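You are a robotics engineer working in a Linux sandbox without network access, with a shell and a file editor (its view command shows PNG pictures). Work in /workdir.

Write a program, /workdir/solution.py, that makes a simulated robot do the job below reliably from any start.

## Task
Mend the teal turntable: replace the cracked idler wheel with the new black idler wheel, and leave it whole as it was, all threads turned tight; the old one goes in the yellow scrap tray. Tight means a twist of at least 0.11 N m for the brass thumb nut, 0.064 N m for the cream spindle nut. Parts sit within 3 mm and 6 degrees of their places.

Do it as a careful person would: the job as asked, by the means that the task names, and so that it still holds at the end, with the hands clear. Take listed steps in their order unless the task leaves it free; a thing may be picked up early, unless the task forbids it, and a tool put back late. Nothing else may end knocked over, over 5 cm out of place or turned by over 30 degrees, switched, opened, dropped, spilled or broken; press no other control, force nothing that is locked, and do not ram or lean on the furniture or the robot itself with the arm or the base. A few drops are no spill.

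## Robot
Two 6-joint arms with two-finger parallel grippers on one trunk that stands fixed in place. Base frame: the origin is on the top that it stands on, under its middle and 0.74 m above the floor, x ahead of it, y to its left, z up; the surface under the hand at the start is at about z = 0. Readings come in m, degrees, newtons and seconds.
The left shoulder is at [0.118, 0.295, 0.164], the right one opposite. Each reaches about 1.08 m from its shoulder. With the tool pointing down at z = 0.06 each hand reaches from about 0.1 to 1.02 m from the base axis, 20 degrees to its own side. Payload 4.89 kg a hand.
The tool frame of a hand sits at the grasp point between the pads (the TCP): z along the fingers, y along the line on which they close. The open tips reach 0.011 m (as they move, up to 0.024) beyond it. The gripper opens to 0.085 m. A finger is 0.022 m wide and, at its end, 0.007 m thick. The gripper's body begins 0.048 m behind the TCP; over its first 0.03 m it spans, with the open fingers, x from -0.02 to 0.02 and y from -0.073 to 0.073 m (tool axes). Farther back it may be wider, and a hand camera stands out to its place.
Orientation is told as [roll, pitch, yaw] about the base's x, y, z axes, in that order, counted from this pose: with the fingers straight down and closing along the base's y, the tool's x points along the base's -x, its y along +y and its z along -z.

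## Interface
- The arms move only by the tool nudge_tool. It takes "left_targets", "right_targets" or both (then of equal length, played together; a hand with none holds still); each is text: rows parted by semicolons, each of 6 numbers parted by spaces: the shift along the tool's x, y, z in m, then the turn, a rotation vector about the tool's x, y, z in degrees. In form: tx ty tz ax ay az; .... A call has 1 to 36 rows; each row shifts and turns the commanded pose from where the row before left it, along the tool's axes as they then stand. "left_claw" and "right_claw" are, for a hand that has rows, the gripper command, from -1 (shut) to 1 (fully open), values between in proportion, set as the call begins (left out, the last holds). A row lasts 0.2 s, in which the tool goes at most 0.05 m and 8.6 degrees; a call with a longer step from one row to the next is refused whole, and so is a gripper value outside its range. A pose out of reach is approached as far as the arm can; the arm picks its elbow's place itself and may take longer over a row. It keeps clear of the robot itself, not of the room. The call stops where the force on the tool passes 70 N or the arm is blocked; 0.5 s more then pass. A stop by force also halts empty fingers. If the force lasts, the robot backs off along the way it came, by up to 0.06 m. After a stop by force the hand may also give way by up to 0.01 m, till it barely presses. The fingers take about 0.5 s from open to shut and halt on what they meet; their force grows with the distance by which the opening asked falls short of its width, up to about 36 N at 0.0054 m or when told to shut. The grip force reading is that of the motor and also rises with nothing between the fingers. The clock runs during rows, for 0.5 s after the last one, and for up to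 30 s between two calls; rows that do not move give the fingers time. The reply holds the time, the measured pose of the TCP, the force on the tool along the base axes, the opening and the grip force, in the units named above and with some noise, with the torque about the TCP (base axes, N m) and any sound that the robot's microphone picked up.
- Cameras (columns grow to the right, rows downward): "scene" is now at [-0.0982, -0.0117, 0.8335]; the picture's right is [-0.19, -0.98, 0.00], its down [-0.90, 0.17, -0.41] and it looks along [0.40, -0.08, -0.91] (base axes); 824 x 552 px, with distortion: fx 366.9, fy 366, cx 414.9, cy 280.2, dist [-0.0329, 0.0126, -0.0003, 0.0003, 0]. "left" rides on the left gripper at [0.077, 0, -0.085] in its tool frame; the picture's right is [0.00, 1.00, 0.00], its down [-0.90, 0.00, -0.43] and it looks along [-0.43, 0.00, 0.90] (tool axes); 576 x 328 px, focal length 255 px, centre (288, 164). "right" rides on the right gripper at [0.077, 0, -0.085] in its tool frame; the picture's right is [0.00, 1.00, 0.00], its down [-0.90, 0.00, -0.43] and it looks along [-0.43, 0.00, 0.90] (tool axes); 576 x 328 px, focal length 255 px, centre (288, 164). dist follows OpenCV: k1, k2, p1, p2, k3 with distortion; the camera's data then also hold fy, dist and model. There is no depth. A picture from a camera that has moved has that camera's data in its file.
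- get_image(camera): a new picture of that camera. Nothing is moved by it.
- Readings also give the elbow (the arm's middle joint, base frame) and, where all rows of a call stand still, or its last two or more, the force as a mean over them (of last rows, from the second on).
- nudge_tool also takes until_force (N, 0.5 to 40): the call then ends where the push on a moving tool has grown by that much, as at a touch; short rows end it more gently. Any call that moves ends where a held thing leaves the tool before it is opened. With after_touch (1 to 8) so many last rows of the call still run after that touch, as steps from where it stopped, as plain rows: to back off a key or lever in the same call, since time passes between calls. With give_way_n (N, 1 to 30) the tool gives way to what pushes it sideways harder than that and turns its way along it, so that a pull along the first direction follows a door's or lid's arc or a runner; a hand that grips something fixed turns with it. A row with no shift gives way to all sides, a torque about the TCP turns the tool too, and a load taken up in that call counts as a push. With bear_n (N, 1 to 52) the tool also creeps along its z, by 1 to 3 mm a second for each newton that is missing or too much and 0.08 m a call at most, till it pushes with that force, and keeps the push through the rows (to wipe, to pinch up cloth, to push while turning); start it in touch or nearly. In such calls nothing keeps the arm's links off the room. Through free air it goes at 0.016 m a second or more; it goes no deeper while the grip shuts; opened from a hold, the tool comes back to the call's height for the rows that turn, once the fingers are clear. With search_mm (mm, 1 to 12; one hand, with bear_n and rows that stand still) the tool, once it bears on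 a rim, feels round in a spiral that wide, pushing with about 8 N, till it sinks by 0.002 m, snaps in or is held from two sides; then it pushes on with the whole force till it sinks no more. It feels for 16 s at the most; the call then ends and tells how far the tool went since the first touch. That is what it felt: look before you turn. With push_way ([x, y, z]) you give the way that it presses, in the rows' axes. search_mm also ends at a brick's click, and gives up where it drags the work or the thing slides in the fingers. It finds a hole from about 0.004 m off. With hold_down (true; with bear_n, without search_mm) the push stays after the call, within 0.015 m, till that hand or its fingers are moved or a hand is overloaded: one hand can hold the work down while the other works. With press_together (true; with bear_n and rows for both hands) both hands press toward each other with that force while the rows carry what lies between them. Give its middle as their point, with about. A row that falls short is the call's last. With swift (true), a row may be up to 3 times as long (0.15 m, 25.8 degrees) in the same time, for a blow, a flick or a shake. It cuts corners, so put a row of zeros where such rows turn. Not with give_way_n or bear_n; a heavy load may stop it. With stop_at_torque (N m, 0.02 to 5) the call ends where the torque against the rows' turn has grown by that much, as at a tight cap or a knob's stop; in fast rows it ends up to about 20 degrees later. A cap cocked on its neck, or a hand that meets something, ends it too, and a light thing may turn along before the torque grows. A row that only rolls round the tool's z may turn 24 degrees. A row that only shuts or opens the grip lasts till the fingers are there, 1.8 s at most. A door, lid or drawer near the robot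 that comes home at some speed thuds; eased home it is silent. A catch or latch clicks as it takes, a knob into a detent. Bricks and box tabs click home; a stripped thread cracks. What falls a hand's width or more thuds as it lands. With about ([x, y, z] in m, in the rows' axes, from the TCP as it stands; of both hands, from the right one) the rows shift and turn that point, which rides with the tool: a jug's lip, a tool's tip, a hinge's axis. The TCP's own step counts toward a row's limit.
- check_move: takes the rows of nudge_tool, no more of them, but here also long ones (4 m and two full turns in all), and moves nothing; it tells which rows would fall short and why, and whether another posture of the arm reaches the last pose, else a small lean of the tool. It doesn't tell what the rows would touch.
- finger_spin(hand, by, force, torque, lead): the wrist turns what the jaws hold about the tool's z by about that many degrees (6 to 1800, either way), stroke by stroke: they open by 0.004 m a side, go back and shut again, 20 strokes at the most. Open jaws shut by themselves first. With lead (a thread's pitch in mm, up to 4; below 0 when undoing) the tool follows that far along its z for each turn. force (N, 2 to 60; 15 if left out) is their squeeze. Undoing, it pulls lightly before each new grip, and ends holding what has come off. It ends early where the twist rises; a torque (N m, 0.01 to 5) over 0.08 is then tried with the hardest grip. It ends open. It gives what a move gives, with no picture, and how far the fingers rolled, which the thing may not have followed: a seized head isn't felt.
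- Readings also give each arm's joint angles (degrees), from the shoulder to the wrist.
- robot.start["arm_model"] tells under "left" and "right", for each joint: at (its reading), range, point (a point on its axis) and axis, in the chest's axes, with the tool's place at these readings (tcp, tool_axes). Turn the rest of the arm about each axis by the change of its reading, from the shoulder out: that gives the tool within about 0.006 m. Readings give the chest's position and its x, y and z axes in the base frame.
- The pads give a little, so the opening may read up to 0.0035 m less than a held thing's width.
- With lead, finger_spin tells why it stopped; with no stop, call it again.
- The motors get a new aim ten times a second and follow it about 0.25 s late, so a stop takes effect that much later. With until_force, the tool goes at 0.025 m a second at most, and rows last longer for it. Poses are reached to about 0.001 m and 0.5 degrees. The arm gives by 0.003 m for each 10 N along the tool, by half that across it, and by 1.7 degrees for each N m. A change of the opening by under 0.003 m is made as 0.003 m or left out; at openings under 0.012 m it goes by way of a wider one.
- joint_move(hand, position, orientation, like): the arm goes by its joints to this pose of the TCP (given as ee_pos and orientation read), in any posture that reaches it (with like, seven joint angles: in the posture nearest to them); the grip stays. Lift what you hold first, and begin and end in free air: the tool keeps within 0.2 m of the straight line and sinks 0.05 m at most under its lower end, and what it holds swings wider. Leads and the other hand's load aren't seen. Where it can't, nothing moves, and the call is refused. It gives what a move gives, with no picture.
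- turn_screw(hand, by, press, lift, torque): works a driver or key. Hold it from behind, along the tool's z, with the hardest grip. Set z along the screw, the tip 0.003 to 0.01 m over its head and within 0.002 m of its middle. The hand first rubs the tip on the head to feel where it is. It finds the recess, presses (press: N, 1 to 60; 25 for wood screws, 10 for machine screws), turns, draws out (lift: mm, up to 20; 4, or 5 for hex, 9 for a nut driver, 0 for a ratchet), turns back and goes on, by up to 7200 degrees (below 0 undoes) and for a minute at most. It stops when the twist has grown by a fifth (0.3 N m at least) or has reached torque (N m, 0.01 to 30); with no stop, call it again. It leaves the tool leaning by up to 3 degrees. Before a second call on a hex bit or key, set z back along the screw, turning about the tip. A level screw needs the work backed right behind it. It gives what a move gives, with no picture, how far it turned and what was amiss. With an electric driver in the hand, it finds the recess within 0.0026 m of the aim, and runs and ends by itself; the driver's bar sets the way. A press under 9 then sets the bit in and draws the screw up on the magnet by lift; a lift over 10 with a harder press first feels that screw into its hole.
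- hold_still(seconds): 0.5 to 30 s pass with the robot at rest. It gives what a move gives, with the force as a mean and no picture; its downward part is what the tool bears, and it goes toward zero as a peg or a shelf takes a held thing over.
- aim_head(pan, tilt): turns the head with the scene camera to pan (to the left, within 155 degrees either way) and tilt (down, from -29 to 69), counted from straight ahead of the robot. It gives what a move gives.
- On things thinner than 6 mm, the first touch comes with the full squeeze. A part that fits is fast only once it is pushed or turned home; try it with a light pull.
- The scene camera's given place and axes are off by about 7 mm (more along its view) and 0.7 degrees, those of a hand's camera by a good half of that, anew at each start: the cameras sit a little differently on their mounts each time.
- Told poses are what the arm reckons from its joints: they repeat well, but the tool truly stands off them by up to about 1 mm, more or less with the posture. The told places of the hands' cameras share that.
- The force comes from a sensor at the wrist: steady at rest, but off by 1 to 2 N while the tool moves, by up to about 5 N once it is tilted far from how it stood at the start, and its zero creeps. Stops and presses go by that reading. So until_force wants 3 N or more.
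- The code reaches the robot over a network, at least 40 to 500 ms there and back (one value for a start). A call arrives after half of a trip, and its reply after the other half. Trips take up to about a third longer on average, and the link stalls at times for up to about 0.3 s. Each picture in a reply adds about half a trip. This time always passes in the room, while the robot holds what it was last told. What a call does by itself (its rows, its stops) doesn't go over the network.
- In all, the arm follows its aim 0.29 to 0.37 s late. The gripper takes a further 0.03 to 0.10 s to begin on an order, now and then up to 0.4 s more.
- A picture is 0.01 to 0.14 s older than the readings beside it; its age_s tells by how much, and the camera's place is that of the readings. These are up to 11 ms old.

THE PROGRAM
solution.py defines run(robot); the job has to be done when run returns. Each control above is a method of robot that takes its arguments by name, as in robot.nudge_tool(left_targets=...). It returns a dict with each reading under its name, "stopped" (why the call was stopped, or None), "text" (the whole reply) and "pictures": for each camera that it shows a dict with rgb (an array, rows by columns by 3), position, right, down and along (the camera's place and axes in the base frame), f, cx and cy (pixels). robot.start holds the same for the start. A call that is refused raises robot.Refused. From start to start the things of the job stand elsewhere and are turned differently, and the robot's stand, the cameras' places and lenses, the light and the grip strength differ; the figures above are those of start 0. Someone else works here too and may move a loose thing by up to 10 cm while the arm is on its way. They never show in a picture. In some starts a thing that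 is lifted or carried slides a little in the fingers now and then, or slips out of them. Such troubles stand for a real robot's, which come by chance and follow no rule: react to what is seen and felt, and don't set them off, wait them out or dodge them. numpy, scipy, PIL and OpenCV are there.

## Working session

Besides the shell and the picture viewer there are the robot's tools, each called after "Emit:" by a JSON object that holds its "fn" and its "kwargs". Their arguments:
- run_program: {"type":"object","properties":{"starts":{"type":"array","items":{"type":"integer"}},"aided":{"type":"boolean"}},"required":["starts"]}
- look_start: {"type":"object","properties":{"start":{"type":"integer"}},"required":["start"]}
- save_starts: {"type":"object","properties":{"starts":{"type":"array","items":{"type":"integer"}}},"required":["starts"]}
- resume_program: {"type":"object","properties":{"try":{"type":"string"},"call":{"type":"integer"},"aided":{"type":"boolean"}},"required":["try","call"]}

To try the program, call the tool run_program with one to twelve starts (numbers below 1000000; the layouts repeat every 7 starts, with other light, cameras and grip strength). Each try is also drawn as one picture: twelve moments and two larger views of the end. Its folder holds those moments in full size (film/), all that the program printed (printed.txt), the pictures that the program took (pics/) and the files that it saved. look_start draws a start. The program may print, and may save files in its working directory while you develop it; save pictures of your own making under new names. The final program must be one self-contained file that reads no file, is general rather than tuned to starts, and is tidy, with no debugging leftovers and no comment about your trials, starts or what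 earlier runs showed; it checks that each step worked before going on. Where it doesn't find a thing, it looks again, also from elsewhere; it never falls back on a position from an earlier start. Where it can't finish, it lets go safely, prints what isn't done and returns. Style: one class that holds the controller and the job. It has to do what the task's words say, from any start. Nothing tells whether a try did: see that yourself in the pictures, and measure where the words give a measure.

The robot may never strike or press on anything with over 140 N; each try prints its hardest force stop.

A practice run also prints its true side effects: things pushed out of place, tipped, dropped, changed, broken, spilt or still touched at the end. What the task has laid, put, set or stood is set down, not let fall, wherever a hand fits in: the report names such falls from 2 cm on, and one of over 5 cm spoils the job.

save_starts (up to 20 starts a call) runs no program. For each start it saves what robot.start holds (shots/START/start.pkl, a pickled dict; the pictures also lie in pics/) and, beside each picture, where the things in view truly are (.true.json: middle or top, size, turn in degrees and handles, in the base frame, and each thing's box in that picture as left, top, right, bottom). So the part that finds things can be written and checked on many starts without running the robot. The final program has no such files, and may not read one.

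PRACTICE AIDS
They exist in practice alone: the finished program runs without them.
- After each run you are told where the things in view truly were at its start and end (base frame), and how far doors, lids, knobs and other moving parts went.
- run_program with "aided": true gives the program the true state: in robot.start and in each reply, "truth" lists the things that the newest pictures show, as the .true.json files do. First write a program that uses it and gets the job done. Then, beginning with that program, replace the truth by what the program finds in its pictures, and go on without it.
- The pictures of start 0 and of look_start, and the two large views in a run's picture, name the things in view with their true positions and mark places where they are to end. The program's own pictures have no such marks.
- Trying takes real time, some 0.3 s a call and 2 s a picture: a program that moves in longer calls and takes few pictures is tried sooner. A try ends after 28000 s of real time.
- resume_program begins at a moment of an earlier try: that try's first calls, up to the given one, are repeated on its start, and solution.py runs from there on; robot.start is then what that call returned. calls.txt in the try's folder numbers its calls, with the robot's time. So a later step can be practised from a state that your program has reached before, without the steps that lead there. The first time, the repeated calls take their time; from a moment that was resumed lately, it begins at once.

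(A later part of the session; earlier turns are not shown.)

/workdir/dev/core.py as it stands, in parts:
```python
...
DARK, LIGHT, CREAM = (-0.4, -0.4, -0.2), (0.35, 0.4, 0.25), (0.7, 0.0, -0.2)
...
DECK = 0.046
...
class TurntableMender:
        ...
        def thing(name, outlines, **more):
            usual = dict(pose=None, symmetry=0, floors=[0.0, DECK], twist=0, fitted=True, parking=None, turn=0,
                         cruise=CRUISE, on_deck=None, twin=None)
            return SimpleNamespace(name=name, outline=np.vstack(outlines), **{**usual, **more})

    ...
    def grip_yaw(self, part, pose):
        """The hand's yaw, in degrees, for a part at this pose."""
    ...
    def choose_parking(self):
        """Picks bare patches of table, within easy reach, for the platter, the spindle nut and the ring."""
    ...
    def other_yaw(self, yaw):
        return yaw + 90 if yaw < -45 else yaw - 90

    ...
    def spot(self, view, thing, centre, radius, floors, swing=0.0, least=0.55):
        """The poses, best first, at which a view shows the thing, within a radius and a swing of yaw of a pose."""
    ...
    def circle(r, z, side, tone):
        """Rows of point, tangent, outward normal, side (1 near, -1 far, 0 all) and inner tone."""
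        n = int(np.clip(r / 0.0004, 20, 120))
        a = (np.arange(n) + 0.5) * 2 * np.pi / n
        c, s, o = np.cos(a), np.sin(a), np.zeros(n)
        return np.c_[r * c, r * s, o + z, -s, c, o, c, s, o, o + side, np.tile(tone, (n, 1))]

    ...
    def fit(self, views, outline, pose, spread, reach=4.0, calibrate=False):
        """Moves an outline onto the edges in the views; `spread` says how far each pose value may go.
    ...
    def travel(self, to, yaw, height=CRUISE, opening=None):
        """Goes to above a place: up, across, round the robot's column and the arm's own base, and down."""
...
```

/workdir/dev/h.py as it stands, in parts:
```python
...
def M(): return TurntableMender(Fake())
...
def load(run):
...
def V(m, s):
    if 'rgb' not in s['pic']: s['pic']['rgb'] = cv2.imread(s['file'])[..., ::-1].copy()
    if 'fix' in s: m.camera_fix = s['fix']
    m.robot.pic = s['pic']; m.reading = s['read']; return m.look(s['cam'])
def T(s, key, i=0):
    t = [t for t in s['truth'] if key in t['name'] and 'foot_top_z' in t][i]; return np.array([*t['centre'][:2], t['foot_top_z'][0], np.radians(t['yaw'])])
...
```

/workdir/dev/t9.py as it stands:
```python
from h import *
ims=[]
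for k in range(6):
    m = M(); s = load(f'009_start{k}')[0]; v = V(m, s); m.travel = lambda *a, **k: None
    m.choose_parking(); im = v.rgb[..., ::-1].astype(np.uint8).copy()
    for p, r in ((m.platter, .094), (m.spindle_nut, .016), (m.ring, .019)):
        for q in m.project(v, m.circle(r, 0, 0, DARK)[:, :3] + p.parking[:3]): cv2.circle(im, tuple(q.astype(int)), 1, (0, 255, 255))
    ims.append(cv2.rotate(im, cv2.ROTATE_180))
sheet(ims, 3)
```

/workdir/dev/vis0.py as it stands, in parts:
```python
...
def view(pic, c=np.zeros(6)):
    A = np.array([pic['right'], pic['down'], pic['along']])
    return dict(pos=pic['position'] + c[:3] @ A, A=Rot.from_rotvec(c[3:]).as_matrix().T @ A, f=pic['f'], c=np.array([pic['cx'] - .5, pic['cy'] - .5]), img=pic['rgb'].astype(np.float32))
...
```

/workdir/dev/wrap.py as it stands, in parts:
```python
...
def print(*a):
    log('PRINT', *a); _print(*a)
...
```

View /workdir/v/a.png

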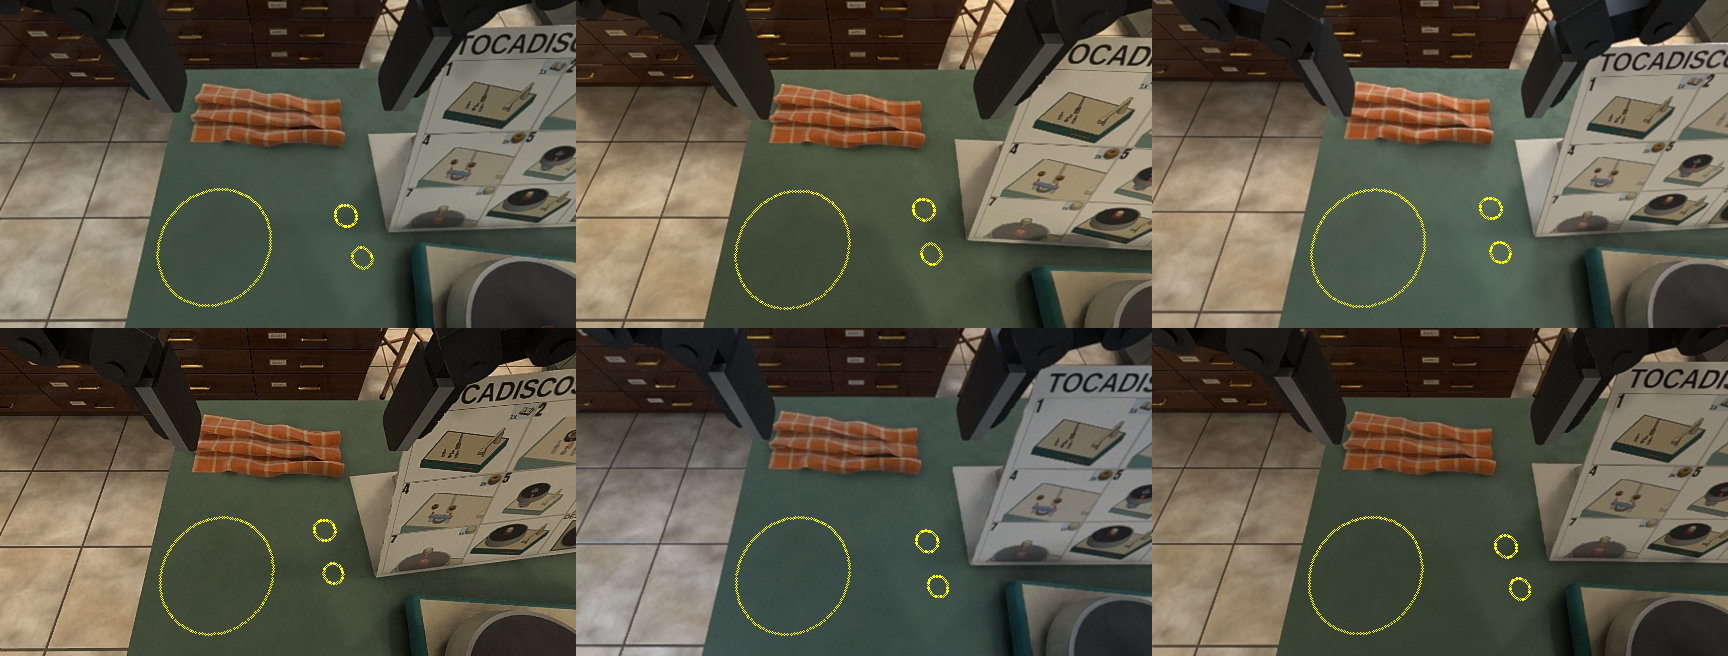

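```bash
cd /workdir/dev; cat > ed.py <<'E'
class Ed:
    def __init__(s, f='/workdir/dev/core.py'): s.f = f; s.s = open(f).read()
    def rep(s, a, b):
        assert s.s.count(a) == 1, (s.s.count(a), a); s.s = s.s.replace(a, b)
    def between(s, a, b, new):
        assert s.s.count(a) == 1, (s.s.count(a), a)
        i = s.s.index(a); j = s.s.index(b, i + 1); s.s = s.s[:i] + new + s.s[j:]
    def save(s): open(s.f, 'w').write(s.s)
E
python - <<'E'
from ed import Ed
e=Ed()
e.rep("(self.spindle_nut, 0.07, 0.016), (self.ring, 0.07, 0.019)","(self.spindle_nut, 0.1, 0.016), (self.ring, 0.1, 0.019)")
e.rep("- radius + 0.015)","- radius + 0.05)")
e.rep("axis=-1) > 0.29, 0.0","axis=-1) > 0.3, 0.0")
e.rep('''        if self.platter.fitted and self.platter.pose is not None:
            centre = self.platter.pose if self.chassis.pose is None else self.chassis.pose
            view.discs += [(np.r_[centre[:2], z], 0.096) for z in (0.052, 0.09)]
''','')
e.rep("the fingers, the platter or the held part","the fingers or the held part")
e.rep('''        self.chassis = thing("turntable", [self.deck], symmetry=2 * np.pi, floors=[0.0], height=DECK, fitted=False)''',
'''        self.deck_with_platter = np.vstack([self.deck[np.linalg.norm(self.deck[:, :2], axis=1) > 0.125],
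                                            circle(0.0887, 0.094, 0, DARK)])
        self.chassis = thing("turntable", [self.deck_with_platter], symmetry=2 * np.pi, floors=[0.0], height=DECK,
                             fitted=False)''')
e.rep('''            outline = np.vstack([self.deck, self.circle(0.0887, 0.094, 0, DARK)]) if self.platter.fitted else self.deck
            pose, quality = self.fit(views, outline,''','''            pose, quality = self.fit(views, self.chassis.outline,''')
e.rep('''and gives these views."""
''','''and gives these views."""
        self.chassis.outline = self.deck_with_platter if self.platter.fitted else self.deck
''')
e.rep('''            self.travel(pose, self.other_yaw(yaw))
''','''            self.travel(pose, self.other_yaw(yaw), opening=None if self.held else LOOK_OPENING)
''')
e.rep('''self.other_yaw(self.grip_yaw(thing, guess)))''','''self.other_yaw(self.grip_yaw(thing, guess)), opening=None if self.held else LOOK_OPENING)''')
e.rep("FULL_OPENING = 0.0853\n","FULL_OPENING = 0.0853\nLOOK_OPENING = 0.058\n")
e.rep('''0.012), step=0.006)
''','''0.012), step=0.005, until_force=14)
''')
e.save()
E
python t9.py; cat > t10.py <<'E'
from h import *
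for k in range(7):
    m = M(); S = load(f'009_start{k}'); v = V(m, S[9]); p = T(S[9], 'platter'); p[3] = 0
    f = m.spot(v, m.chassis, p, .003, [0.], np.pi, 0)
    print(np.degrees(f[0][3]), np.degrees(T(S[9], 'teal')[3]), m.fit([V(m, S[8]), v], m.chassis.outline, f[0], [.005, .005, .001, .05], 16))
    m.travel = lambda *a, **k: None; V(m, S[0]); m.choose_parking(); print([p.parking[:2] for p in (m.platter, m.spindle_nut, m.ring)])
E
python t10.py; cat core.py wrap.py > ../solution.py
```

```text
-96.6184390265532 -97.0 (array([ 0.2131638 ,  0.10521708, -0.00003532, -1.68675879]), 0.9226190476190477)
[array([0.345 , 0.5249]), array([0.35  , 0.3299]), array([0.42  , 0.3299])]
-91.2780661343289 -91.0 (array([ 0.19460072,  0.04169238, -0.00023509, -1.59228646]), 0.9044895005226136)
[array([0.345 , 0.5199]), array([0.345 , 0.3249]), array([0.415 , 0.3249])]
-93.9720653005992 -94.0 (array([ 0.20350845,  0.05237142,  0.00023318, -1.64081178]), 0.9446153846153846)
[array([0.345 , 0.5199]), array([0.35  , 0.3399]), array([0.42  , 0.3399])]
-93.52811612274358 -94.0 (array([ 0.18674583,  0.1132395 , -0.0001308 , -1.63253216]), 0.8753993610223643)
[array([0.345 , 0.5199]), array([0.355 , 0.3599]), array([0.42  , 0.3749])]
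-95.91098366728778 -96.00000000000001 (array([ 0.19943991,  0.07466144,  0.00010331, -1.67452294]), 0.9385101540589039)
[array([0.345 , 0.5199]), array([0.345 , 0.3199]), array([0.415 , 0.3199])]
-93.25622693050718 -93.0 (array([ 0.20113136,  0.09381026,  0.00014361, -1.6271605 ]), 0.9373040752351097)
[array([0.345 , 0.5249]), array([0.345 , 0.3149]), array([0.415 , 0.3149])]
-94.44160129585612 -95.0 (array([ 0.20631374,  0.10050322,  0.00001597, -1.64822397]), 0.9286252406279741)
[array([0.345 , 0.5149]), array([0.355 , 0.3449]), array([0.425 , 0.3499])]
```

Emit:
{"fn": "run_program", "kwargs": {"starts": [0,1,2,3,4,5,6], "aided": true}}

```text
start 0: the program ran to its end; ended at 254 s after 132 calls; force stops 0; side effects: none; picture: runs/010_start0/film.png
truly, at the start (base frame, m): teal turntable middle [0.209, 0.067, 0.062], turned -97.0 degrees; black idler wheel middle [0.037, -0.232, 0.024], turned -101.0 degrees; turntable platter middle [0.213, 0.105, 0.081], turned -97.0 degrees; red centre ring middle [0.213, 0.105, 0.101], turned -97.0 degrees; cream spindle nut middle [0.213, 0.105, 0.119], turned -97.0 degrees; yellow scrap tray top [0.23, -0.192, 0.004], turned -113.0 degrees; turntable leaflet middle [0.457, 0.027, 0.133], turned -88.0 degrees; orange flannel middle [0.596, 0.442, 0.007], its own corners [[0.685, 0.589, 0.001], [0.535, 0.593, 0.001], [0.523, 0.293, 0.001], [0.622, 0.293, 0.021]], 40% lying open
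truly, at the end (base frame, m): teal turntable middle [0.209, 0.067, 0.062], turned -97.0 degrees; black idler wheel middle [0.037, -0.232, 0.024], turned -101.0 degrees; blue keeper bar middle [0.147, 0.113, 0.072], turned -97.0 degrees; turntable platter middle [0.346, 0.525, 0.029], turned -91.0 degrees; brass thumb nut middle [0.151, 0.145, 0.08], turned -97.0 degrees; brass thumb nut middle [0.143, 0.081, 0.08], turned -97.0 degrees; cream spindle nut middle [0.35, 0.329, 0.009], turned -161.0 degrees; cracked idler wheel middle [0.147, 0.113, 0.06], turned -97.0 degrees; yellow scrap tray top [0.23, -0.192, 0.004], turned -113.0 degrees; spare part board middle [0.037, -0.232, 0.013], turned -101.0 degrees; yellow scrap tray middle [0.23, -0.192, 0.013], turned -113.0 degrees
Stopped: the brass thumb nut was not found. Not done: take off the first brass thumb nut; take off the second brass thumb nut; take off the blue keeper bar; put the cracked wheel in the scrap tray; fit the new wheel; fit the blue keeper bar; screw on the first brass thumb nut; screw on the second brass thumb nut; fit the platter; fit the red centre ring; screw on the cream spindle nut.

start 1: the program ran to its end; ended at 279 s after 137 calls; force stops 0; side effects: none; picture: runs/010_start1/film.png
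truly, at the start (base frame, m): teal turntable middle [0.194, 0.004, 0.062], turned -91.0 degrees; black idler wheel middle [0.082, -0.247, 0.024], turned -84.0 degrees; turntable platter middle [0.195, 0.042, 0.081], turned -91.0 degrees; red centre ring middle [0.195, 0.042, 0.101], turned -91.0 degrees; cream spindle nut middle [0.195, 0.042, 0.119], turned -91.0 degrees; yellow scrap tray top [0.238, -0.29, 0.004], turned -93.0 degrees; turntable leaflet middle [0.434, 0.023, 0.133], turned -93.0 degrees; red bead middle [0.51, -0.4, 0.014], turned -8.0 degrees; orange flannel middle [0.596, 0.442, 0.007], its own corners [[0.685, 0.589, 0.001], [0.535, 0.593, 0.001], [0.523, 0.293, 0.001], [0.622, 0.293, 0.021]], 40% lying open; yellow scrap tray middle [0.238, -0.29, 0.013], turned -93.0 degrees
truly, at the end (base frame, m): teal turntable middle [0.194, 0.004, 0.062], turned -91.0 degrees; black idler wheel middle [0.082, -0.247, 0.024], turned -84.0 degrees; blue keeper bar middle [0.128, 0.043, 0.072], turned -91.0 degrees; turntable platter middle [0.346, 0.522, 0.029], turned -90.0 degrees; red centre ring middle [0.415, 0.325, 0.008], turned -90.0 degrees; brass thumb nut middle [0.129, 0.075, 0.08], turned -91.0 degrees; brass thumb nut middle [0.127, 0.011, 0.08], turned -91.0 degrees; cream spindle nut middle [0.345, 0.324, 0.009], turned -148.0 degrees; cracked idler wheel middle [0.128, 0.043, 0.06], turned -91.0 degrees; yellow scrap tray top [0.238, -0.29, 0.004], turned -93.0 degrees; spare part board middle [0.082, -0.247, 0.013], turned -84.0 degrees; yellow scrap tray middle [0.238, -0.29, 0.013], turned -93.0 degrees
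The platter slipped out of the fingers; looking for it.
Stopped: the brass thumb nut was not found. Not done: take off the first brass thumb nut; take off the second brass thumb nut; take off the blue keeper bar; put the cracked wheel in the scrap tray; fit the new wheel; fit the blue keeper bar; screw on the first brass thumb nut; screw on the second brass thumb nut; fit the platter; fit the red centre ring; screw on the cream spindle nut.

start 2: the program ran to its end; ended at 260 s after 128 calls; force stops 0; side effects: none; picture: runs/010_start2/film.png
truly, at the start (base frame, m): teal turntable middle [0.2, 0.015, 0.062], turned -94.0 degrees; black idler wheel middle [0.074, -0.262, 0.024], turned -102.0 degrees; turntable platter middle [0.203, 0.053, 0.081], turned -94.0 degrees; red centre ring middle [0.203, 0.053, 0.101], turned -94.0 degrees; cream spindle nut middle [0.203, 0.053, 0.119], turned -94.0 degrees; yellow scrap tray top [0.246, -0.25, 0.004], turned -121.0 degrees; turntable leaflet middle [0.447, 0.029, 0.133], turned -87.0 degrees; red bead middle [0.51, -0.4, 0.014], turned -8.0 degrees; orange flannel middle [0.596, 0.442, 0.007], its own corners [[0.685, 0.589, 0.001], [0.535, 0.593, 0.001], [0.523, 0.293, 0.001], [0.622, 0.293, 0.021]], 40% lying open
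truly, at the end (base frame, m): teal turntable middle [0.2, 0.015, 0.062], turned -94.0 degrees; black idler wheel middle [0.074, -0.262, 0.024], turned -102.0 degrees; blue keeper bar middle [0.136, 0.057, 0.072], turned -94.0 degrees; turntable platter middle [0.346, 0.52, 0.029], turned -90.0 degrees; red centre ring middle [0.42, 0.34, 0.008], turned -90.0 degrees; brass thumb nut middle [0.139, 0.089, 0.08], turned -94.0 degrees; brass thumb nut middle [0.134, 0.025, 0.08], turned -94.0 degrees; cream spindle nut middle [0.35, 0.339, 0.009], turned -151.0 degrees; cracked idler wheel middle [0.136, 0.057, 0.06], turned -94.0 degrees; yellow scrap tray top [0.246, -0.25, 0.004], turned -121.0 degrees; red bead middle [0.51, -0.4, 0.014], turned -8.0 degrees; yellow scrap tray middle [0.246, -0.25, 0.013], turned -121.0 degrees; turntable leaflet middle [0.447, 0.029, 0.133], turned -87.0 degrees
Stopped: the brass thumb nut was not found. Not done: take off the first brass thumb nut; take off the second brass thumb nut; take off the blue keeper bar; put the cracked wheel in the scrap tray; fit the new wheel; fit the blue keeper bar; screw on the first brass thumb nut; screw on the second brass thumb nut; fit the platter; fit the red centre ring; screw on the cream spindle nut.

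start 3: the program ran to its end; ended at 216 s after 120 calls; force stops 0; side effects: none; picture: runs/010_start3/film.png
truly, at the start (base frame, m): teal turntable middle [0.184, 0.075, 0.062], turned -94.0 degrees; black idler wheel middle [0.064, -0.22, 0.024], turned -93.0 degrees; turntable platter middle [0.187, 0.113, 0.081], turned -94.0 degrees; red centre ring middle [0.187, 0.113, 0.101], turned -94.0 degrees; cream spindle nut middle [0.187, 0.113, 0.119], turned -94.0 degrees; yellow scrap tray top [0.256, -0.213, 0.004], turned -98.0 degrees; turntable leaflet middle [0.452, 0.059, 0.133], turned -83.0 degrees; orange flannel middle [0.596, 0.442, 0.007], its own corners [[0.685, 0.589, 0.001], [0.535, 0.593, 0.001], [0.523, 0.293, 0.001], [0.622, 0.293, 0.021]], 40% lying open; yellow scrap tray middle [0.256, -0.213, 0.013], turned -98.0 degrees
truly, at the end (base frame, m): teal turntable middle [0.184, 0.075, 0.062], turned -94.0 degrees; black idler wheel middle [0.064, -0.22, 0.024], turned -93.0 degrees; blue keeper bar middle [0.12, 0.118, 0.072], turned -94.0 degrees; turntable platter middle [0.345, 0.52, 0.029], turned -91.0 degrees; red centre ring middle [0.42, 0.375, 0.008], turned -90.0 degrees; brass thumb nut middle [0.122, 0.15, 0.08], turned -94.0 degrees; brass thumb nut middle [0.118, 0.086, 0.08], turned -94.0 degrees; cream spindle nut middle [0.355, 0.359, 0.009], turned -155.0 degrees; cracked idler wheel middle [0.12, 0.118, 0.06], turned -94.0 degrees; yellow scrap tray top [0.256, -0.213, 0.004], turned -98.0 degrees; spare part board middle [0.064, -0.22, 0.013], turned -93.0 degrees; yellow scrap tray middle [0.256, -0.213, 0.013], turned -98.0 degrees
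Stopped: the brass thumb nut was not found. Not done: take off the first brass thumb nut; take off the second brass thumb nut; take off the blue keeper bar; put the cracked wheel in the scrap tray; fit the new wheel; fit the blue keeper bar; screw on the first brass thumb nut; screw on the second brass thumb nut; fit the platter; fit the red centre ring; screw on the cream spindle nut.

start 4: the program ran to its end; ended at 238 s after 131 calls; force stops 0; side effects: none; picture: runs/010_start4/film.png
truly, at the start (base frame, m): teal turntable middle [0.196, 0.037, 0.062], turned -96.0 degrees; black idler wheel middle [0.029, -0.266, 0.024], turned -70.0 degrees; turntable platter middle [0.2, 0.075, 0.081], turned -96.0 degrees; red centre ring middle [0.2, 0.075, 0.101], turned -96.0 degrees; cream spindle nut middle [0.2, 0.075, 0.119], turned -96.0 degrees; yellow scrap tray top [0.255, -0.22, 0.004], turned -88.0 degrees; turntable leaflet middle [0.444, 0.014, 0.133], turned -90.0 degrees; orange flannel middle [0.596, 0.442, 0.007], its own corners [[0.685, 0.589, 0.001], [0.535, 0.593, 0.001], [0.523, 0.293, 0.001], [0.622, 0.293, 0.021]], 40% lying open; red bead middle [0.51, -0.4, 0.014], turned -8.0 degrees; yellow scrap tray middle [0.255, -0.22, 0.013], turned -88.0 degrees
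truly, at the end (base frame, m): teal turntable middle [0.196, 0.037, 0.062], turned -96.0 degrees; black idler wheel middle [0.029, -0.266, 0.024], turned -70.0 degrees; blue keeper bar middle [0.133, 0.081, 0.072], turned -96.0 degrees; turntable platter middle [0.344, 0.52, 0.029], turned -89.0 degrees; red centre ring middle [0.415, 0.32, 0.008], turned -90.0 degrees; brass thumb nut middle [0.136, 0.113, 0.08], turned -96.0 degrees; brass thumb nut middle [0.13, 0.049, 0.08], turned -96.0 degrees; cream spindle nut middle [0.345, 0.319, 0.009], turned -154.0 degrees; cracked idler wheel middle [0.133, 0.081, 0.06], turned -96.0 degrees; yellow scrap tray top [0.255, -0.22, 0.004], turned -88.0 degrees; turntable leaflet middle [0.444, 0.014, 0.133], turned -90.0 degrees; yellow scrap tray middle [0.255, -0.22, 0.013], turned -88.0 degrees
Stopped: the brass thumb nut was not found. Not done: take off the first brass thumb nut; take off the second brass thumb nut; take off the blue keeper bar; put the cracked wheel in the scrap tray; fit the new wheel; fit the blue keeper bar; screw on the first brass thumb nut; screw on the second brass thumb nut; fit the platter; fit the red centre ring; screw on the cream spindle nut.

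start 5: the program ran to its end; ended at 262 s after 133 calls; force stops 0; side effects: none; picture: runs/010_start5/film.png
truly, at the start (base frame, m): teal turntable middle [0.199, 0.056, 0.062], turned -93.0 degrees; black idler wheel middle [0.038, -0.204, 0.024], turned -89.0 degrees; turntable platter middle [0.201, 0.094, 0.081], turned -93.0 degrees; red centre ring middle [0.201, 0.094, 0.101], turned -93.0 degrees; cream spindle nut middle [0.201, 0.094, 0.119], turned -93.0 degrees; yellow scrap tray top [0.256, -0.282, 0.004], turned -106.0 degrees; turntable leaflet middle [0.45, 0.005, 0.133], turned -91.0 degrees; orange flannel middle [0.596, 0.442, 0.007], its own corners [[0.685, 0.589, 0.001], [0.535, 0.593, 0.001], [0.523, 0.293, 0.001], [0.622, 0.293, 0.021]], 40% lying open; red bead middle [0.51, -0.4, 0.014], turned -8.0 degrees; yellow scrap tray middle [0.256, -0.282, 0.013], turned -106.0 degrees
truly, at the end (base frame, m): teal turntable middle [0.199, 0.056, 0.062], turned -93.0 degrees; black idler wheel middle [0.038, -0.204, 0.024], turned -89.0 degrees; blue keeper bar middle [0.134, 0.098, 0.072], turned -93.0 degrees; turntable platter middle [0.345, 0.525, 0.029], turned -90.0 degrees; brass thumb nut middle [0.136, 0.13, 0.08], turned -93.0 degrees; brass thumb nut middle [0.132, 0.066, 0.08], turned -93.0 degrees; cream spindle nut middle [0.345, 0.315, 0.009], turned -155.0 degrees; cracked idler wheel middle [0.134, 0.098, 0.06], turned -93.0 degrees; yellow scrap tray top [0.256, -0.282, 0.004], turned -106.0 degrees; turntable leaflet middle [0.45, 0.005, 0.133], turned -91.0 degrees; spare part board middle [0.038, -0.204, 0.013], turned -89.0 degrees
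Stopped: the brass thumb nut was not found. Not done: take off the first brass thumb nut; take off the second brass thumb nut; take off the blue keeper bar; put the cracked wheel in the scrap tray; fit the new wheel; fit the blue keeper bar; screw on the first brass thumb nut; screw on the second brass thumb nut; fit the platter; fit the red centre ring; screw on the cream spindle nut.

start 6: the program ran to its end; ended at 251 s after 134 calls; force stops 0; side effects: none; picture: runs/010_start6/film.png
truly, at the start (base frame, m): teal turntable middle [0.203, 0.062, 0.062], turned -95.0 degrees; black idler wheel middle [0.067, -0.214, 0.024], turned -94.0 degrees; turntable platter middle [0.206, 0.1, 0.081], turned -95.0 degrees; red centre ring middle [0.206, 0.1, 0.101], turned -95.0 degrees; cream spindle nut middle [0.206, 0.1, 0.119], turned -95.0 degrees; yellow scrap tray top [0.25, -0.288, 0.004], turned -78.0 degrees; turntable leaflet middle [0.454, 0.035, 0.133], turned -95.0 degrees; orange flannel middle [0.596, 0.442, 0.007], its own corners [[0.685, 0.589, 0.001], [0.535, 0.593, 0.001], [0.523, 0.293, 0.001], [0.622, 0.293, 0.021]], 40% lying open; red bead middle [0.51, -0.4, 0.014], turned -8.0 degrees
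truly, at the end (base frame, m): teal turntable middle [0.203, 0.062, 0.062], turned -94.0 degrees; black idler wheel middle [0.067, -0.214, 0.024], turned -94.0 degrees; blue keeper bar middle [0.14, 0.105, 0.072], turned -94.0 degrees; turntable platter middle [0.345, 0.516, 0.029], turned -90.0 degrees; red centre ring middle [0.425, 0.35, 0.008], turned -90.0 degrees; brass thumb nut middle [0.137, 0.074, 0.08], turned -94.0 degrees; cream spindle nut middle [0.356, 0.345, 0.009], turned -156.0 degrees; cracked idler wheel middle [0.14, 0.105, 0.06], turned -94.0 degrees; yellow scrap tray top [0.25, -0.288, 0.004], turned -78.0 degrees; red bead middle [0.51, -0.4, 0.014], turned -8.0 degrees; yellow scrap tray middle [0.25, -0.288, 0.013], turned -78.0 degrees; turntable leaflet middle [0.454, 0.035, 0.133], turned -95.0 degrees
Stopped: the brass thumb nut was not found. Not done: take off the first brass thumb nut; take off the second brass thumb nut; take off the blue keeper bar; put the cracked wheel in the scrap tray; fit the new wheel; fit the blue keeper bar; screw on the first brass thumb nut; screw on the second brass thumb nut; fit the platter; fit the red centre ring; screw on the cream spindle nut.
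```

```bash
cd /workdir; sed -n '28,400p' runs/010_start1/log.txt | grep -v " pic " | cut -c1-230
```

```text
=== OFF cream spindle nut (real 132 s)
21 t53 travel<two_views<locate_seat [195.3 41.6 161.7] -0.1 -0.1 -1.2 j50 F -0.2 -0.3 0.3 T 0.01 o58.3 0
23 t56 travel<two_views<locate_seat [194.2 42.8 161.7] -0.2 -0.2 -91.1 j-40 F -0.2 -0.4 0.0 T -0.01 o58.3 0
     fit locate_seat<locate<locate [194.7 41.8 -0.1] moved [-0.0 -0.1 -0.2] [88.8] q0.85 
     fit measure<locate<locate [194.8 41.6 110.3] moved [0.1 -0.2 0.8] [88.8] q0.95 
     LOCATED cream spindle nut [194.8 41.6 110.3] fitted off seat [0.1 -0.2 0.8] [([0.195, 0.042], [0.11, 0.128], 0)]
25 t58 travel<straddle<unscrew [194.8 40.6 162.5] -0.2 -0.2 -91.1 j-40 F 0.0 -0.4 0.4 T 0.0 o44.4 0
26 t59 align<straddle<unscrew [194.8 42.1 154.4] 0.4 0.3 -91.1 j-40 F -0.5 0.0 0.1 T 0.01 o44.4 0
27 t61 align<straddle<unscrew [194.9 41.5 155.1] -0.2 -0.2 -91.6 j-41 F -0.6 -0.1 0.2 T 0.01 o44.4 0
28 t63 feel_down<straddle<unscrew [195.1 41.2 136.3] -0.2 -0.2 -91.6 j-41 F -0.6 0.3 0.1 T 0.01 o44.4 0
29 t65 regrip<unscrew<take_off [195.2 42.3 135.7] 0.3 -0.1 144.4 j-165 F -0.4 -0.4 0.4 T 0.0 o40.3 0
30 t67 grip<regrip<unscrew [195.0 42.3 136.0] 0.4 -0.1 144.4 j-165 F -0.7 -0.7 0.5 T 0.02 o31.3 37
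31 t71 turn_nut<unscrew<take_off [195.2 42.1 136.9] 0.4 -0.3 114.2 j165 F 0.8 3.8 0.0 T -0.01 o31.3 36
32 t75 regrip<unscrew<take_off [194.7 41.8 137.7] 0.1 -0.2 144.5 j-165 F -0.6 -0.2 0.1 T -0.01 o40.3 0
33 t77 grip<regrip<unscrew [194.8 41.9 137.7] 0.1 -0.2 144.5 j-165 F -0.2 0.5 0.5 T 0.01 o31.9 37
34 t81 turn_nut<unscrew<take_off [195.1 41.9 138.6] -0.2 -0.1 114.3 j165 F 0.5 2.5 -1.9 T -0.03 o31.9 37
35 t85 regrip<unscrew<take_off [194.8 41.1 138.9] 0.0 0.0 144.3 j-165 F -0.1 -0.4 -0.3 T 0.0 o39.7 0
36 t86 grip<regrip<unscrew [195.3 41.6 139.0] -0.1 0.0 144.3 j-165 F 0.4 0.2 0.7 T 0.0 o31.9 37
37 t90 turn_nut<unscrew<take_off [195.2 41.8 139.8] -0.1 0.0 113.9 j165 F -0.6 -0.1 0.2 T -0.02 o31.9 37
38 t94 regrip<unscrew<take_off [195.1 41.6 140.1] 0.1 -0.2 144.5 j-165 F -0.4 -0.4 0.3 T -0.01 o40.3 0
39 t96 grip<regrip<unscrew [195.3 41.8 140.2] 0.1 -0.2 144.5 j-165 F -0.0 0.3 0.7 T -0.02 o31.3 37
40 t100 turn_nut<unscrew<take_off [195.2 41.9 141.0] 0.1 -0.1 114.2 j165 F -0.9 -0.4 0.1 T -0.03 o31.3 37
41 t104 regrip<unscrew<take_off [195.1 41.5 141.5] -0.1 -0.2 144.6 j-164 F -0.2 0.3 -0.1 T 0.0 o40.3 0
42 t105 grip<regrip<unscrew [195.6 41.6 141.7] -0.2 -0.2 144.7 j-164 F 0.2 0.9 0.6 T -0.01 o31.9 36
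43 t109 turn_nut<unscrew<take_off [195.2 41.8 142.7] -0.1 0.0 114.1 j165 F -1.3 -0.8 -1.2 T -0.01 o31.9 37
44 t114 regrip<unscrew<take_off [195.2 41.4 142.2] -0.1 -0.2 144.3 j-165 F -0.1 0.6 0.2 T -0.01 o39.7 0
45 t115 grip<regrip<unscrew [195.4 41.6 142.3] -0.2 -0.2 144.3 j-165 F 0.5 1.2 0.7 T -0.01 o31.6 37
46 t119 turn_nut<unscrew<take_off [195.5 41.2 143.5] -0.1 0.0 114.0 j165 F 0.2 0.2 0.9 T -0.02 o31.6 37
47 t121 comes_off<unscrew<take_off [195.5 41.2 143.5] -0.1 0.0 114.0 j165 F 0.5 -1.1 -8.4 T 0.0 o31.6 37
48 t122 comes_off<unscrew<take_off [195.5 41.2 143.5] -0.1 0.0 114.1 j165 F -1.0 0.7 -0.3 T 0.01 o31.6 38
49 t127 regrip<unscrew<take_off [195.2 41.1 141.6] 0.1 -0.3 144.2 j-165 F 0.3 -0.1 0.8 T 0.0 o40.3 0
50 t128 grip<regrip<unscrew [195.5 41.4 141.8] 0.0 -0.2 144.3 j-165 F 1.4 1.4 0.8 T 0.0 o31.6 36
51 t132 turn_nut<unscrew<take_off [195.1 41.5 143.0] 0.1 -0.2 114.3 j165 F -0.8 0.1 -0.1 T -0.01 o31.6 38
52 t134 comes_off<unscrew<take_off [195.1 41.5 146.1] 0.1 -0.2 114.3 j165 F -0.7 -0.0 -0.3 T -0.02 o31.6 37
53 t136 lift<take_off<take_off [194.8 41.7 158.2] 0.1 -0.2 114.3 j165 F -0.3 0.1 -0.2 T 0.0 o31.6 37
54 t137 lift<take_off<take_off [195.0 41.6 162.3] 0.1 -0.2 114.3 j165 F -0.1 0.3 0.3 T -0.02 o31.6 36
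55 t141 travel<park<take_off [345.3 325.3 161.8] -0.1 -0.1 -89.9 j-98 F 0.3 0.2 -0.2 T 0.01 o31.6 37
     fit check_hold<park<take_off [344.8 324.8 135.9] moved [-0.5 -0.3 1.7] [-89.9   0.5  -0.2] q0.77 
57 t143 park<take_off<take_off [345.4 325.0 39.9] -0.1 -0.2 -89.9 j-98 F -0.3 0.6 0.5 T 0.01 o31.6 37
58 t146 feel_down<set_down<park [345.5 324.9 26.1] -0.1 -0.2 -89.9 j-98 F -0.2 0.3 1.4 T 0.0 o31.6 36 stopped in row 10 (left hand): the force on the tool changed by as much as was asked; the commanded pose now lies on the row's l
59 t148 release<set_down<park [345.4 324.9 26.1] -0.1 -0.2 -89.9 j-98 F -0.5 0.2 1.0 T 0.01 o41.2 0
60 t149 release<set_down<park [345.2 324.9 45.4] -0.1 -0.1 -89.9 j-98 F -0.3 0.5 0.7 T 0.0 o41.2 0
61 t152 travel<locate<locate [344.4 324.0 161.9] 0.2 -0.2 -0.1 j-8 F -0.8 0.1 0.1 T 0.0 o58.3 0
     spot cream spindle nut 0.012 ['[344.6 324.5 0.5]']
63 t155 travel<two_views<locate [345.4 324.7 161.9] 0.1 -0.2 -90.1 j-98 F -1.0 0.3 -0.2 T 0.0 o58.3 0
     fit measure<locate<locate [344.7 324.6 0.0] moved [0.1 0.1 -0.5] [-89.9] q0.96 
     LOCATED cream spindle nut [344.7 324.6 0.0]   [([0.345, 0.324], [0.0, 0.018], 0)]
=== OFF red centre ring (real 487 s)
65 t158 travel<two_views<locate_seat [194.3 42.4 161.8] 0.1 0.2 -1.3 j50 F -0.4 0.1 0.5 T 0.01 o58.3 0
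67 t161 travel<two_views<locate_seat [195.2 41.4 161.7] 0.2 0.1 -91.1 j-40 F -0.1 0.7 0.2 T 0.0 o58.3 0
     fit locate_seat<locate<locate [194.7 41.8 -0.2] moved [-0.1 -0.0 -0.1] [88.8] q0.84 
     fit measure<locate<locate [194.7 41.6 94.3] moved [0.1 -0.1 0.3] [88.8] q0.95 
     LOCATED red centre ring [194.7 41.6 94.3] fitted off seat [0.1 -0.1 0.3] [([0.195, 0.042], [0.094, 0.109], 0)]
69 t163 travel<straddle<pick [194.5 41.5 162.7] 0.2 0.1 -91.1 j-40 F -0.3 0.5 0.5 T 0.0 o50.5 0
70 t164 align<straddle<pick [195.1 41.6 134.6] -0.3 -0.4 -91.1 j-40 F -0.3 0.4 0.5 T 0.01 o50.5 0
71 t166 align<straddle<pick [194.9 41.8 134.8] 0.1 0.1 -91.3 j-40 F -0.8 0.9 0.5 T 0.01 o50.5 0
72 t168 feel_down<straddle<pick [194.8 41.4 118.5] 0.1 0.1 -91.3 j-40 F -0.2 0.4 -0.1 T 0.01 o50.5 0
73 t170 grip<pick<take_off [194.7 41.4 118.7] 0.1 0.1 -91.3 j-40 F 0.1 0.2 -0.1 T 0.01 o38.0 37
74 t171 lift<take_off<take_off [194.6 41.6 137.8] 0.1 0.1 -91.3 j-40 F 0.0 0.4 -0.1 T -0.01 o38.0 36
75 t173 lift<take_off<take_off [194.4 41.7 162.0] 0.1 0.1 -91.3 j-40 F 0.1 0.1 -0.7 T -0.01 o38.0 37
76 t176 travel<park<take_off [415.4 324.6 161.7] 0.1 -0.1 -90.3 j-97 F -0.4 0.3 -0.3 T 0.01 o38.0 37
     fit check_hold<park<take_off [415.0 325.0 136.9] moved [-0.4 0.2 -0.3] [-90.3  -1.4  -1.8] q0.79 
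78 t178 park<take_off<take_off [414.7 325.0 36.5] -0.3 -0.1 -89.8 j-96 F -0.5 0.0 0.4 T 0.01 o38.0 36
79 t180 feel_down<set_down<park [415.4 324.9 25.2] -0.3 -0.1 -89.8 j-96 F 0.1 0.2 1.2 T 0.02 o38.0 37 stopped in row 9 (left hand): the force on the tool changed by as much as was asked; the commanded pose now lies on the row's li
80 t182 release<set_down<park [415.3 324.9 25.1] -0.3 -0.1 -89.8 j-96 F -0.0 0.3 0.8 T 0.01 o46.7 0
81 t183 release<set_down<park [414.6 324.9 42.7] -0.3 -0.1 -89.8 j-96 F -0.1 0.2 0.1 T 0.0 o46.7 0
82 t186 travel<locate<locate [415.1 324.9 161.5] 0.3 -0.1 -0.2 j-6 F -0.9 -0.5 -0.6 T -0.01 o58.0 0
     spot red centre ring 0.012 ['[415.4 325.3 -1.0]']
84 t189 travel<two_views<locate [415.1 325.0 162.6] 0.2 -0.1 -89.8 j-96 F -1.0 -0.1 0.3 T -0.01 o58.0 0
     fit measure<locate<locate [414.5 325.2 1.2] moved [-0.9 -0.1 2.2] [-89.8] q0.77 
     LOCATED red centre ring [414.5 325.2 1.2]   [([0.415, 0.325], [0.0, 0.015], 0)]
=== OFF platter (real 557 s)
86 t192 travel<two_views<locate_seat [194.5 41.7 161.9] 0.2 0.2 -1.1 j50 F 0.5 -0.5 0.1 T 0.0 o57.7 0
88 t195 travel<two_views<locate_seat [195.6 41.6 162.0] -0.1 -0.1 -91.3 j-41 F 0.3 0.3 0.4 T -0.01 o57.7 0
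     fit locate_seat<locate<locate [194.5 41.8 -0.1] moved [-0.1 0.1 0.1] [88.7] q0.84 
     fit measure<locate<locate [194.6 41.8 51.9] moved [0.1 0.0 -0.1] [88.7] q0.96 
     LOCATED platter [194.6 41.8 51.9] fitted off seat [0.1 0.0 -0.1] [([0.195, 0.042], [0.052, 0.109], 0)]
90 t197 travel<straddle<pick [194.2 41.7 161.9] -0.1 -0.1 -91.3 j-40 F -0.5 -0.2 0.3 T 0.0 o35.7 0
91 t198 align<straddle<pick [194.5 42.7 135.4] 0.3 0.0 -91.3 j-40 F 0.0 0.6 0.3 T 0.01 o35.7 0
92 t200 align<straddle<pick [194.4 41.9 135.6] 0.3 0.0 -91.3 j-40 F -0.4 0.1 0.5 T 0.0 o35.7 0
93 t202 feel_down<straddle<pick [194.4 41.6 120.1] 0.3 0.0 -91.3 j-40 F -0.1 -0.1 0.7 T 0.01 o35.7 0
94 t203 grip<pick<take_off [194.6 41.6 120.3] 0.3 0.0 -91.3 j-40 F 0.5 -0.2 1.3 T 0.02 o24.1 37
95 t206 lift<take_off<take_off [194.8 41.7 159.4] 0.3 -0.1 -91.3 j-40 F -0.6 -0.2 0.5 T 0.0 o0.0 30 stopped in row 9 (left hand): the held thing left the tool; the commanded pose is now the measured one
PRINT The platter slipped out of the fingers; looking for it.
96 t208 travel<locate<locate [194.7 41.6 161.7] 0.0 0.2 -1.3 j50 F -0.2 -0.1 -0.1 T 0.01 o58.3 0
     spot platter 0.012 []
     spot platter 0.14 ['[194.9 41.7 51.9]']
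98 t211 travel<two_views<locate [195.3 41.5 162.6] 0.0 0.1 -91.2 j-40 F -0.1 0.2 -0.1 T -0.01 o58.3 0
     fit measure<locate<locate [194.8 41.7 51.9] moved [-0.1 -0.0 0.0] [-91.3] q0.99 
     LOCATED platter [194.8 41.7 51.9]   [([0.195, 0.042], [0.052, 0.109], 0)]
100 t213 travel<straddle<pick [194.3 41.6 161.8] 0.0 0.1 -91.2 j-40 F 0.1 0.8 0.3 T 0.0 o36.5 0
101 t214 align<straddle<pick [195.3 42.4 135.6] 0.2 -0.1 -91.5 j-41 F -0.8 -0.3 0.3 T 0.02 o36.5 0
102 t216 align<straddle<pick [195.4 41.7 135.8] 0.2 0.0 -91.5 j-41 F 0.1 0.3 0.0 T 0.0 o36.5 0
103 t218 align<straddle<pick [194.5 41.6 135.7] -0.3 0.0 -91.0 j-40 F -0.2 0.1 -0.1 T 0.0 o36.5 0
104 t219 feel_down<straddle<pick [194.6 41.6 119.5] -0.3 0.0 -91.0 j-40 F -0.5 0.3 0.6 T 0.02 o36.5 0
105 t221 grip<pick<take_off [194.9 41.6 119.7] -0.2 0.0 -91.0 j-40 F 0.4 0.4 0.6 T 0.03 o24.1 36
106 t225 lift<take_off<take_off [194.4 41.8 177.3] -0.3 0.0 -91.0 j-40 F -0.7 -0.1 -4.7 T -0.01 o24.1 37
107 t226 lift<take_off<take_off [194.3 42.1 215.3] -0.3 0.0 -91.0 j-40 F -0.3 0.1 -4.2 T 0.0 o24.1 37
108 t229 travel<park<take_off [345.3 518.6 214.1] -0.1 -0.2 -90.2 j-136 F -0.2 -0.6 -4.1 T 0.0 o24.1 36
     fit check_hold<park<take_off [344.8 519.6 146.9] moved [-0.4 1.1 0.6] [-90.2  -0.2  -0.2] q1.00 
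110 t232 park<take_off<take_off [345.8 520.3 80.2] 0.4 0.1 -89.7 j-136 F -0.6 0.1 -4.2 T 0.01 o24.1 37
111 t234 feel_down<set_down<park [345.6 521.1 68.3] 0.3 0.1 -89.7 j-136 F -0.6 -0.2 -3.6 T 0.01 o24.1 38 stopped in row 8 (left hand): the force on the tool changed by as much as was asked; the commanded pose now lies on the row's
112 t236 release<set_down<park [345.6 521.1 68.3] 0.3 0.1 -89.7 j-136 F -0.0 0.1 -0.3 T 0.02 o33.6 0
113 t237 release<set_down<park [345.9 521.0 85.3] 0.3 0.1 -89.7 j-136 F -0.4 0.0 0.1 T -0.02 o33.6 0
114 t240 travel<locate<locate [345.8 520.7 162.4] 0.2 0.1 0.0 j-46 F -0.5 0.1 -0.2 T 0.0 o57.7 0
     spot platter 0.012 ['[344.9 521.5 -0.4]']
116 t243 travel<two_views<locate [345.0 521.9 162.2] 0.1 0.1 -90.2 j-136 F -0.1 0.2 0.0 T 0.0 o57.7 0
     fit measure<locate<locate [344.9 521.6 -0.1] moved [-0.0 0.1 0.3] [-89.7] q0.96 
     LOCATED platter [344.9 521.6 -0.1]   [([0.346, 0.522], [0.0, 0.057], 0)]
=== OFF brass thumb nut (real 660 s)
118 t247 travel<two_views<locate_seat [261.9 72.5 163.9] 0.0 0.0 -1.5 j39 F -0.1 0.1 -0.2 T 0.01 o57.7 0
120 t249 travel<two_views<locate_seat [263.0 72.3 162.6] -0.2 0.0 -91.1 j-51 F -0.1 -0.3 0.1 T 0.01 o57.7 0
     fit locate_seat<locate<locate [194.4 33.6 -0.2] moved [-0.1 -8.2 -0.1] [88.7] q0.63 
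     fit measure<locate<locate [261.9 64.1 74.5] moved [0.0 0.0 0.0] [88.7] q0.00 
122 t252 travel<locate<locate [262.2 63.9 161.8] -0.1 0.0 -1.2 j40 F -0.3 -0.1 0.2 T -0.01 o57.7 0
     spot brass thumb nut 0.012 []
     spot brass thumb nut 0.14 ['[344.8 7.6 46.0]']
124 t256 travel<two_views<locate [344.0 7.7 162.2] -0.2 -0.2 -0.1 j40 F -0.9 0.7 -0.2 T 0.0 o57.7 0
126 t258 travel<two_views<locate [345.0 7.7 161.8] -0.3 -0.1 -89.9 j-50 F -0.5 0.3 -0.4 T 0.01 o57.7 0
     fit measure<locate<locate [345.4 10.0 44.2] moved [0.6 2.3 -1.8] [88.7] q0.23 
128 t261 travel<locate<locate [262.0 64.2 161.8] 0.2 -0.2 -1.4 j40 F -0.3 -0.1 0.0 T 0.01 o57.7 0
     spot brass thumb nut 0.012 []
     spot brass thumb nut 0.14 ['[344.9 7.5 46.0]']
130 t265 travel<two_views<locate [345.0 7.8 162.5] -0.1 0.0 0.1 j40 F -1.1 0.0 0.5 T -0.01 o57.7 0
132 t268 travel<two_views<locate [345.1 7.2 161.6] -0.2 0.0 -89.9 j-50 F 0.1 0.4 -0.6 T 0.0 o57.7 0
     fit measure<locate<locate [345.6 9.9 45.0] moved [0.7 2.4 -1.0] [88.7] q0.25 
     spot brass thumb nut 0.5 ['[94.9 -250.1 -5.6]', '[533.2 -399.8 -1.2]', '[154.8 17.7 1.6]']
135 t275 travel<locate<locate [94.2 -249.4 161.3] -0.1 -0.2 -0.3 j75 F -0.6 0.8 0.1 T 0.01 o57.7 0
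     spot brass thumb nut 0.012 []
     spot brass thumb nut 0.14 []
PRINT Stopped: the brass thumb nut was not found. Not done: take off the first brass thumb nut; take off the second brass thumb nut; take off the blue keeper bar; put the cracked wheel in the scrap tray; fit the new wheel; fit the
137 t279 withdraw [93.6 -248.9 300.0] -0.2 -0.2 -0.3 j75 F -0.8 0.6 -0.1 T 0.0 o57.7 0
```

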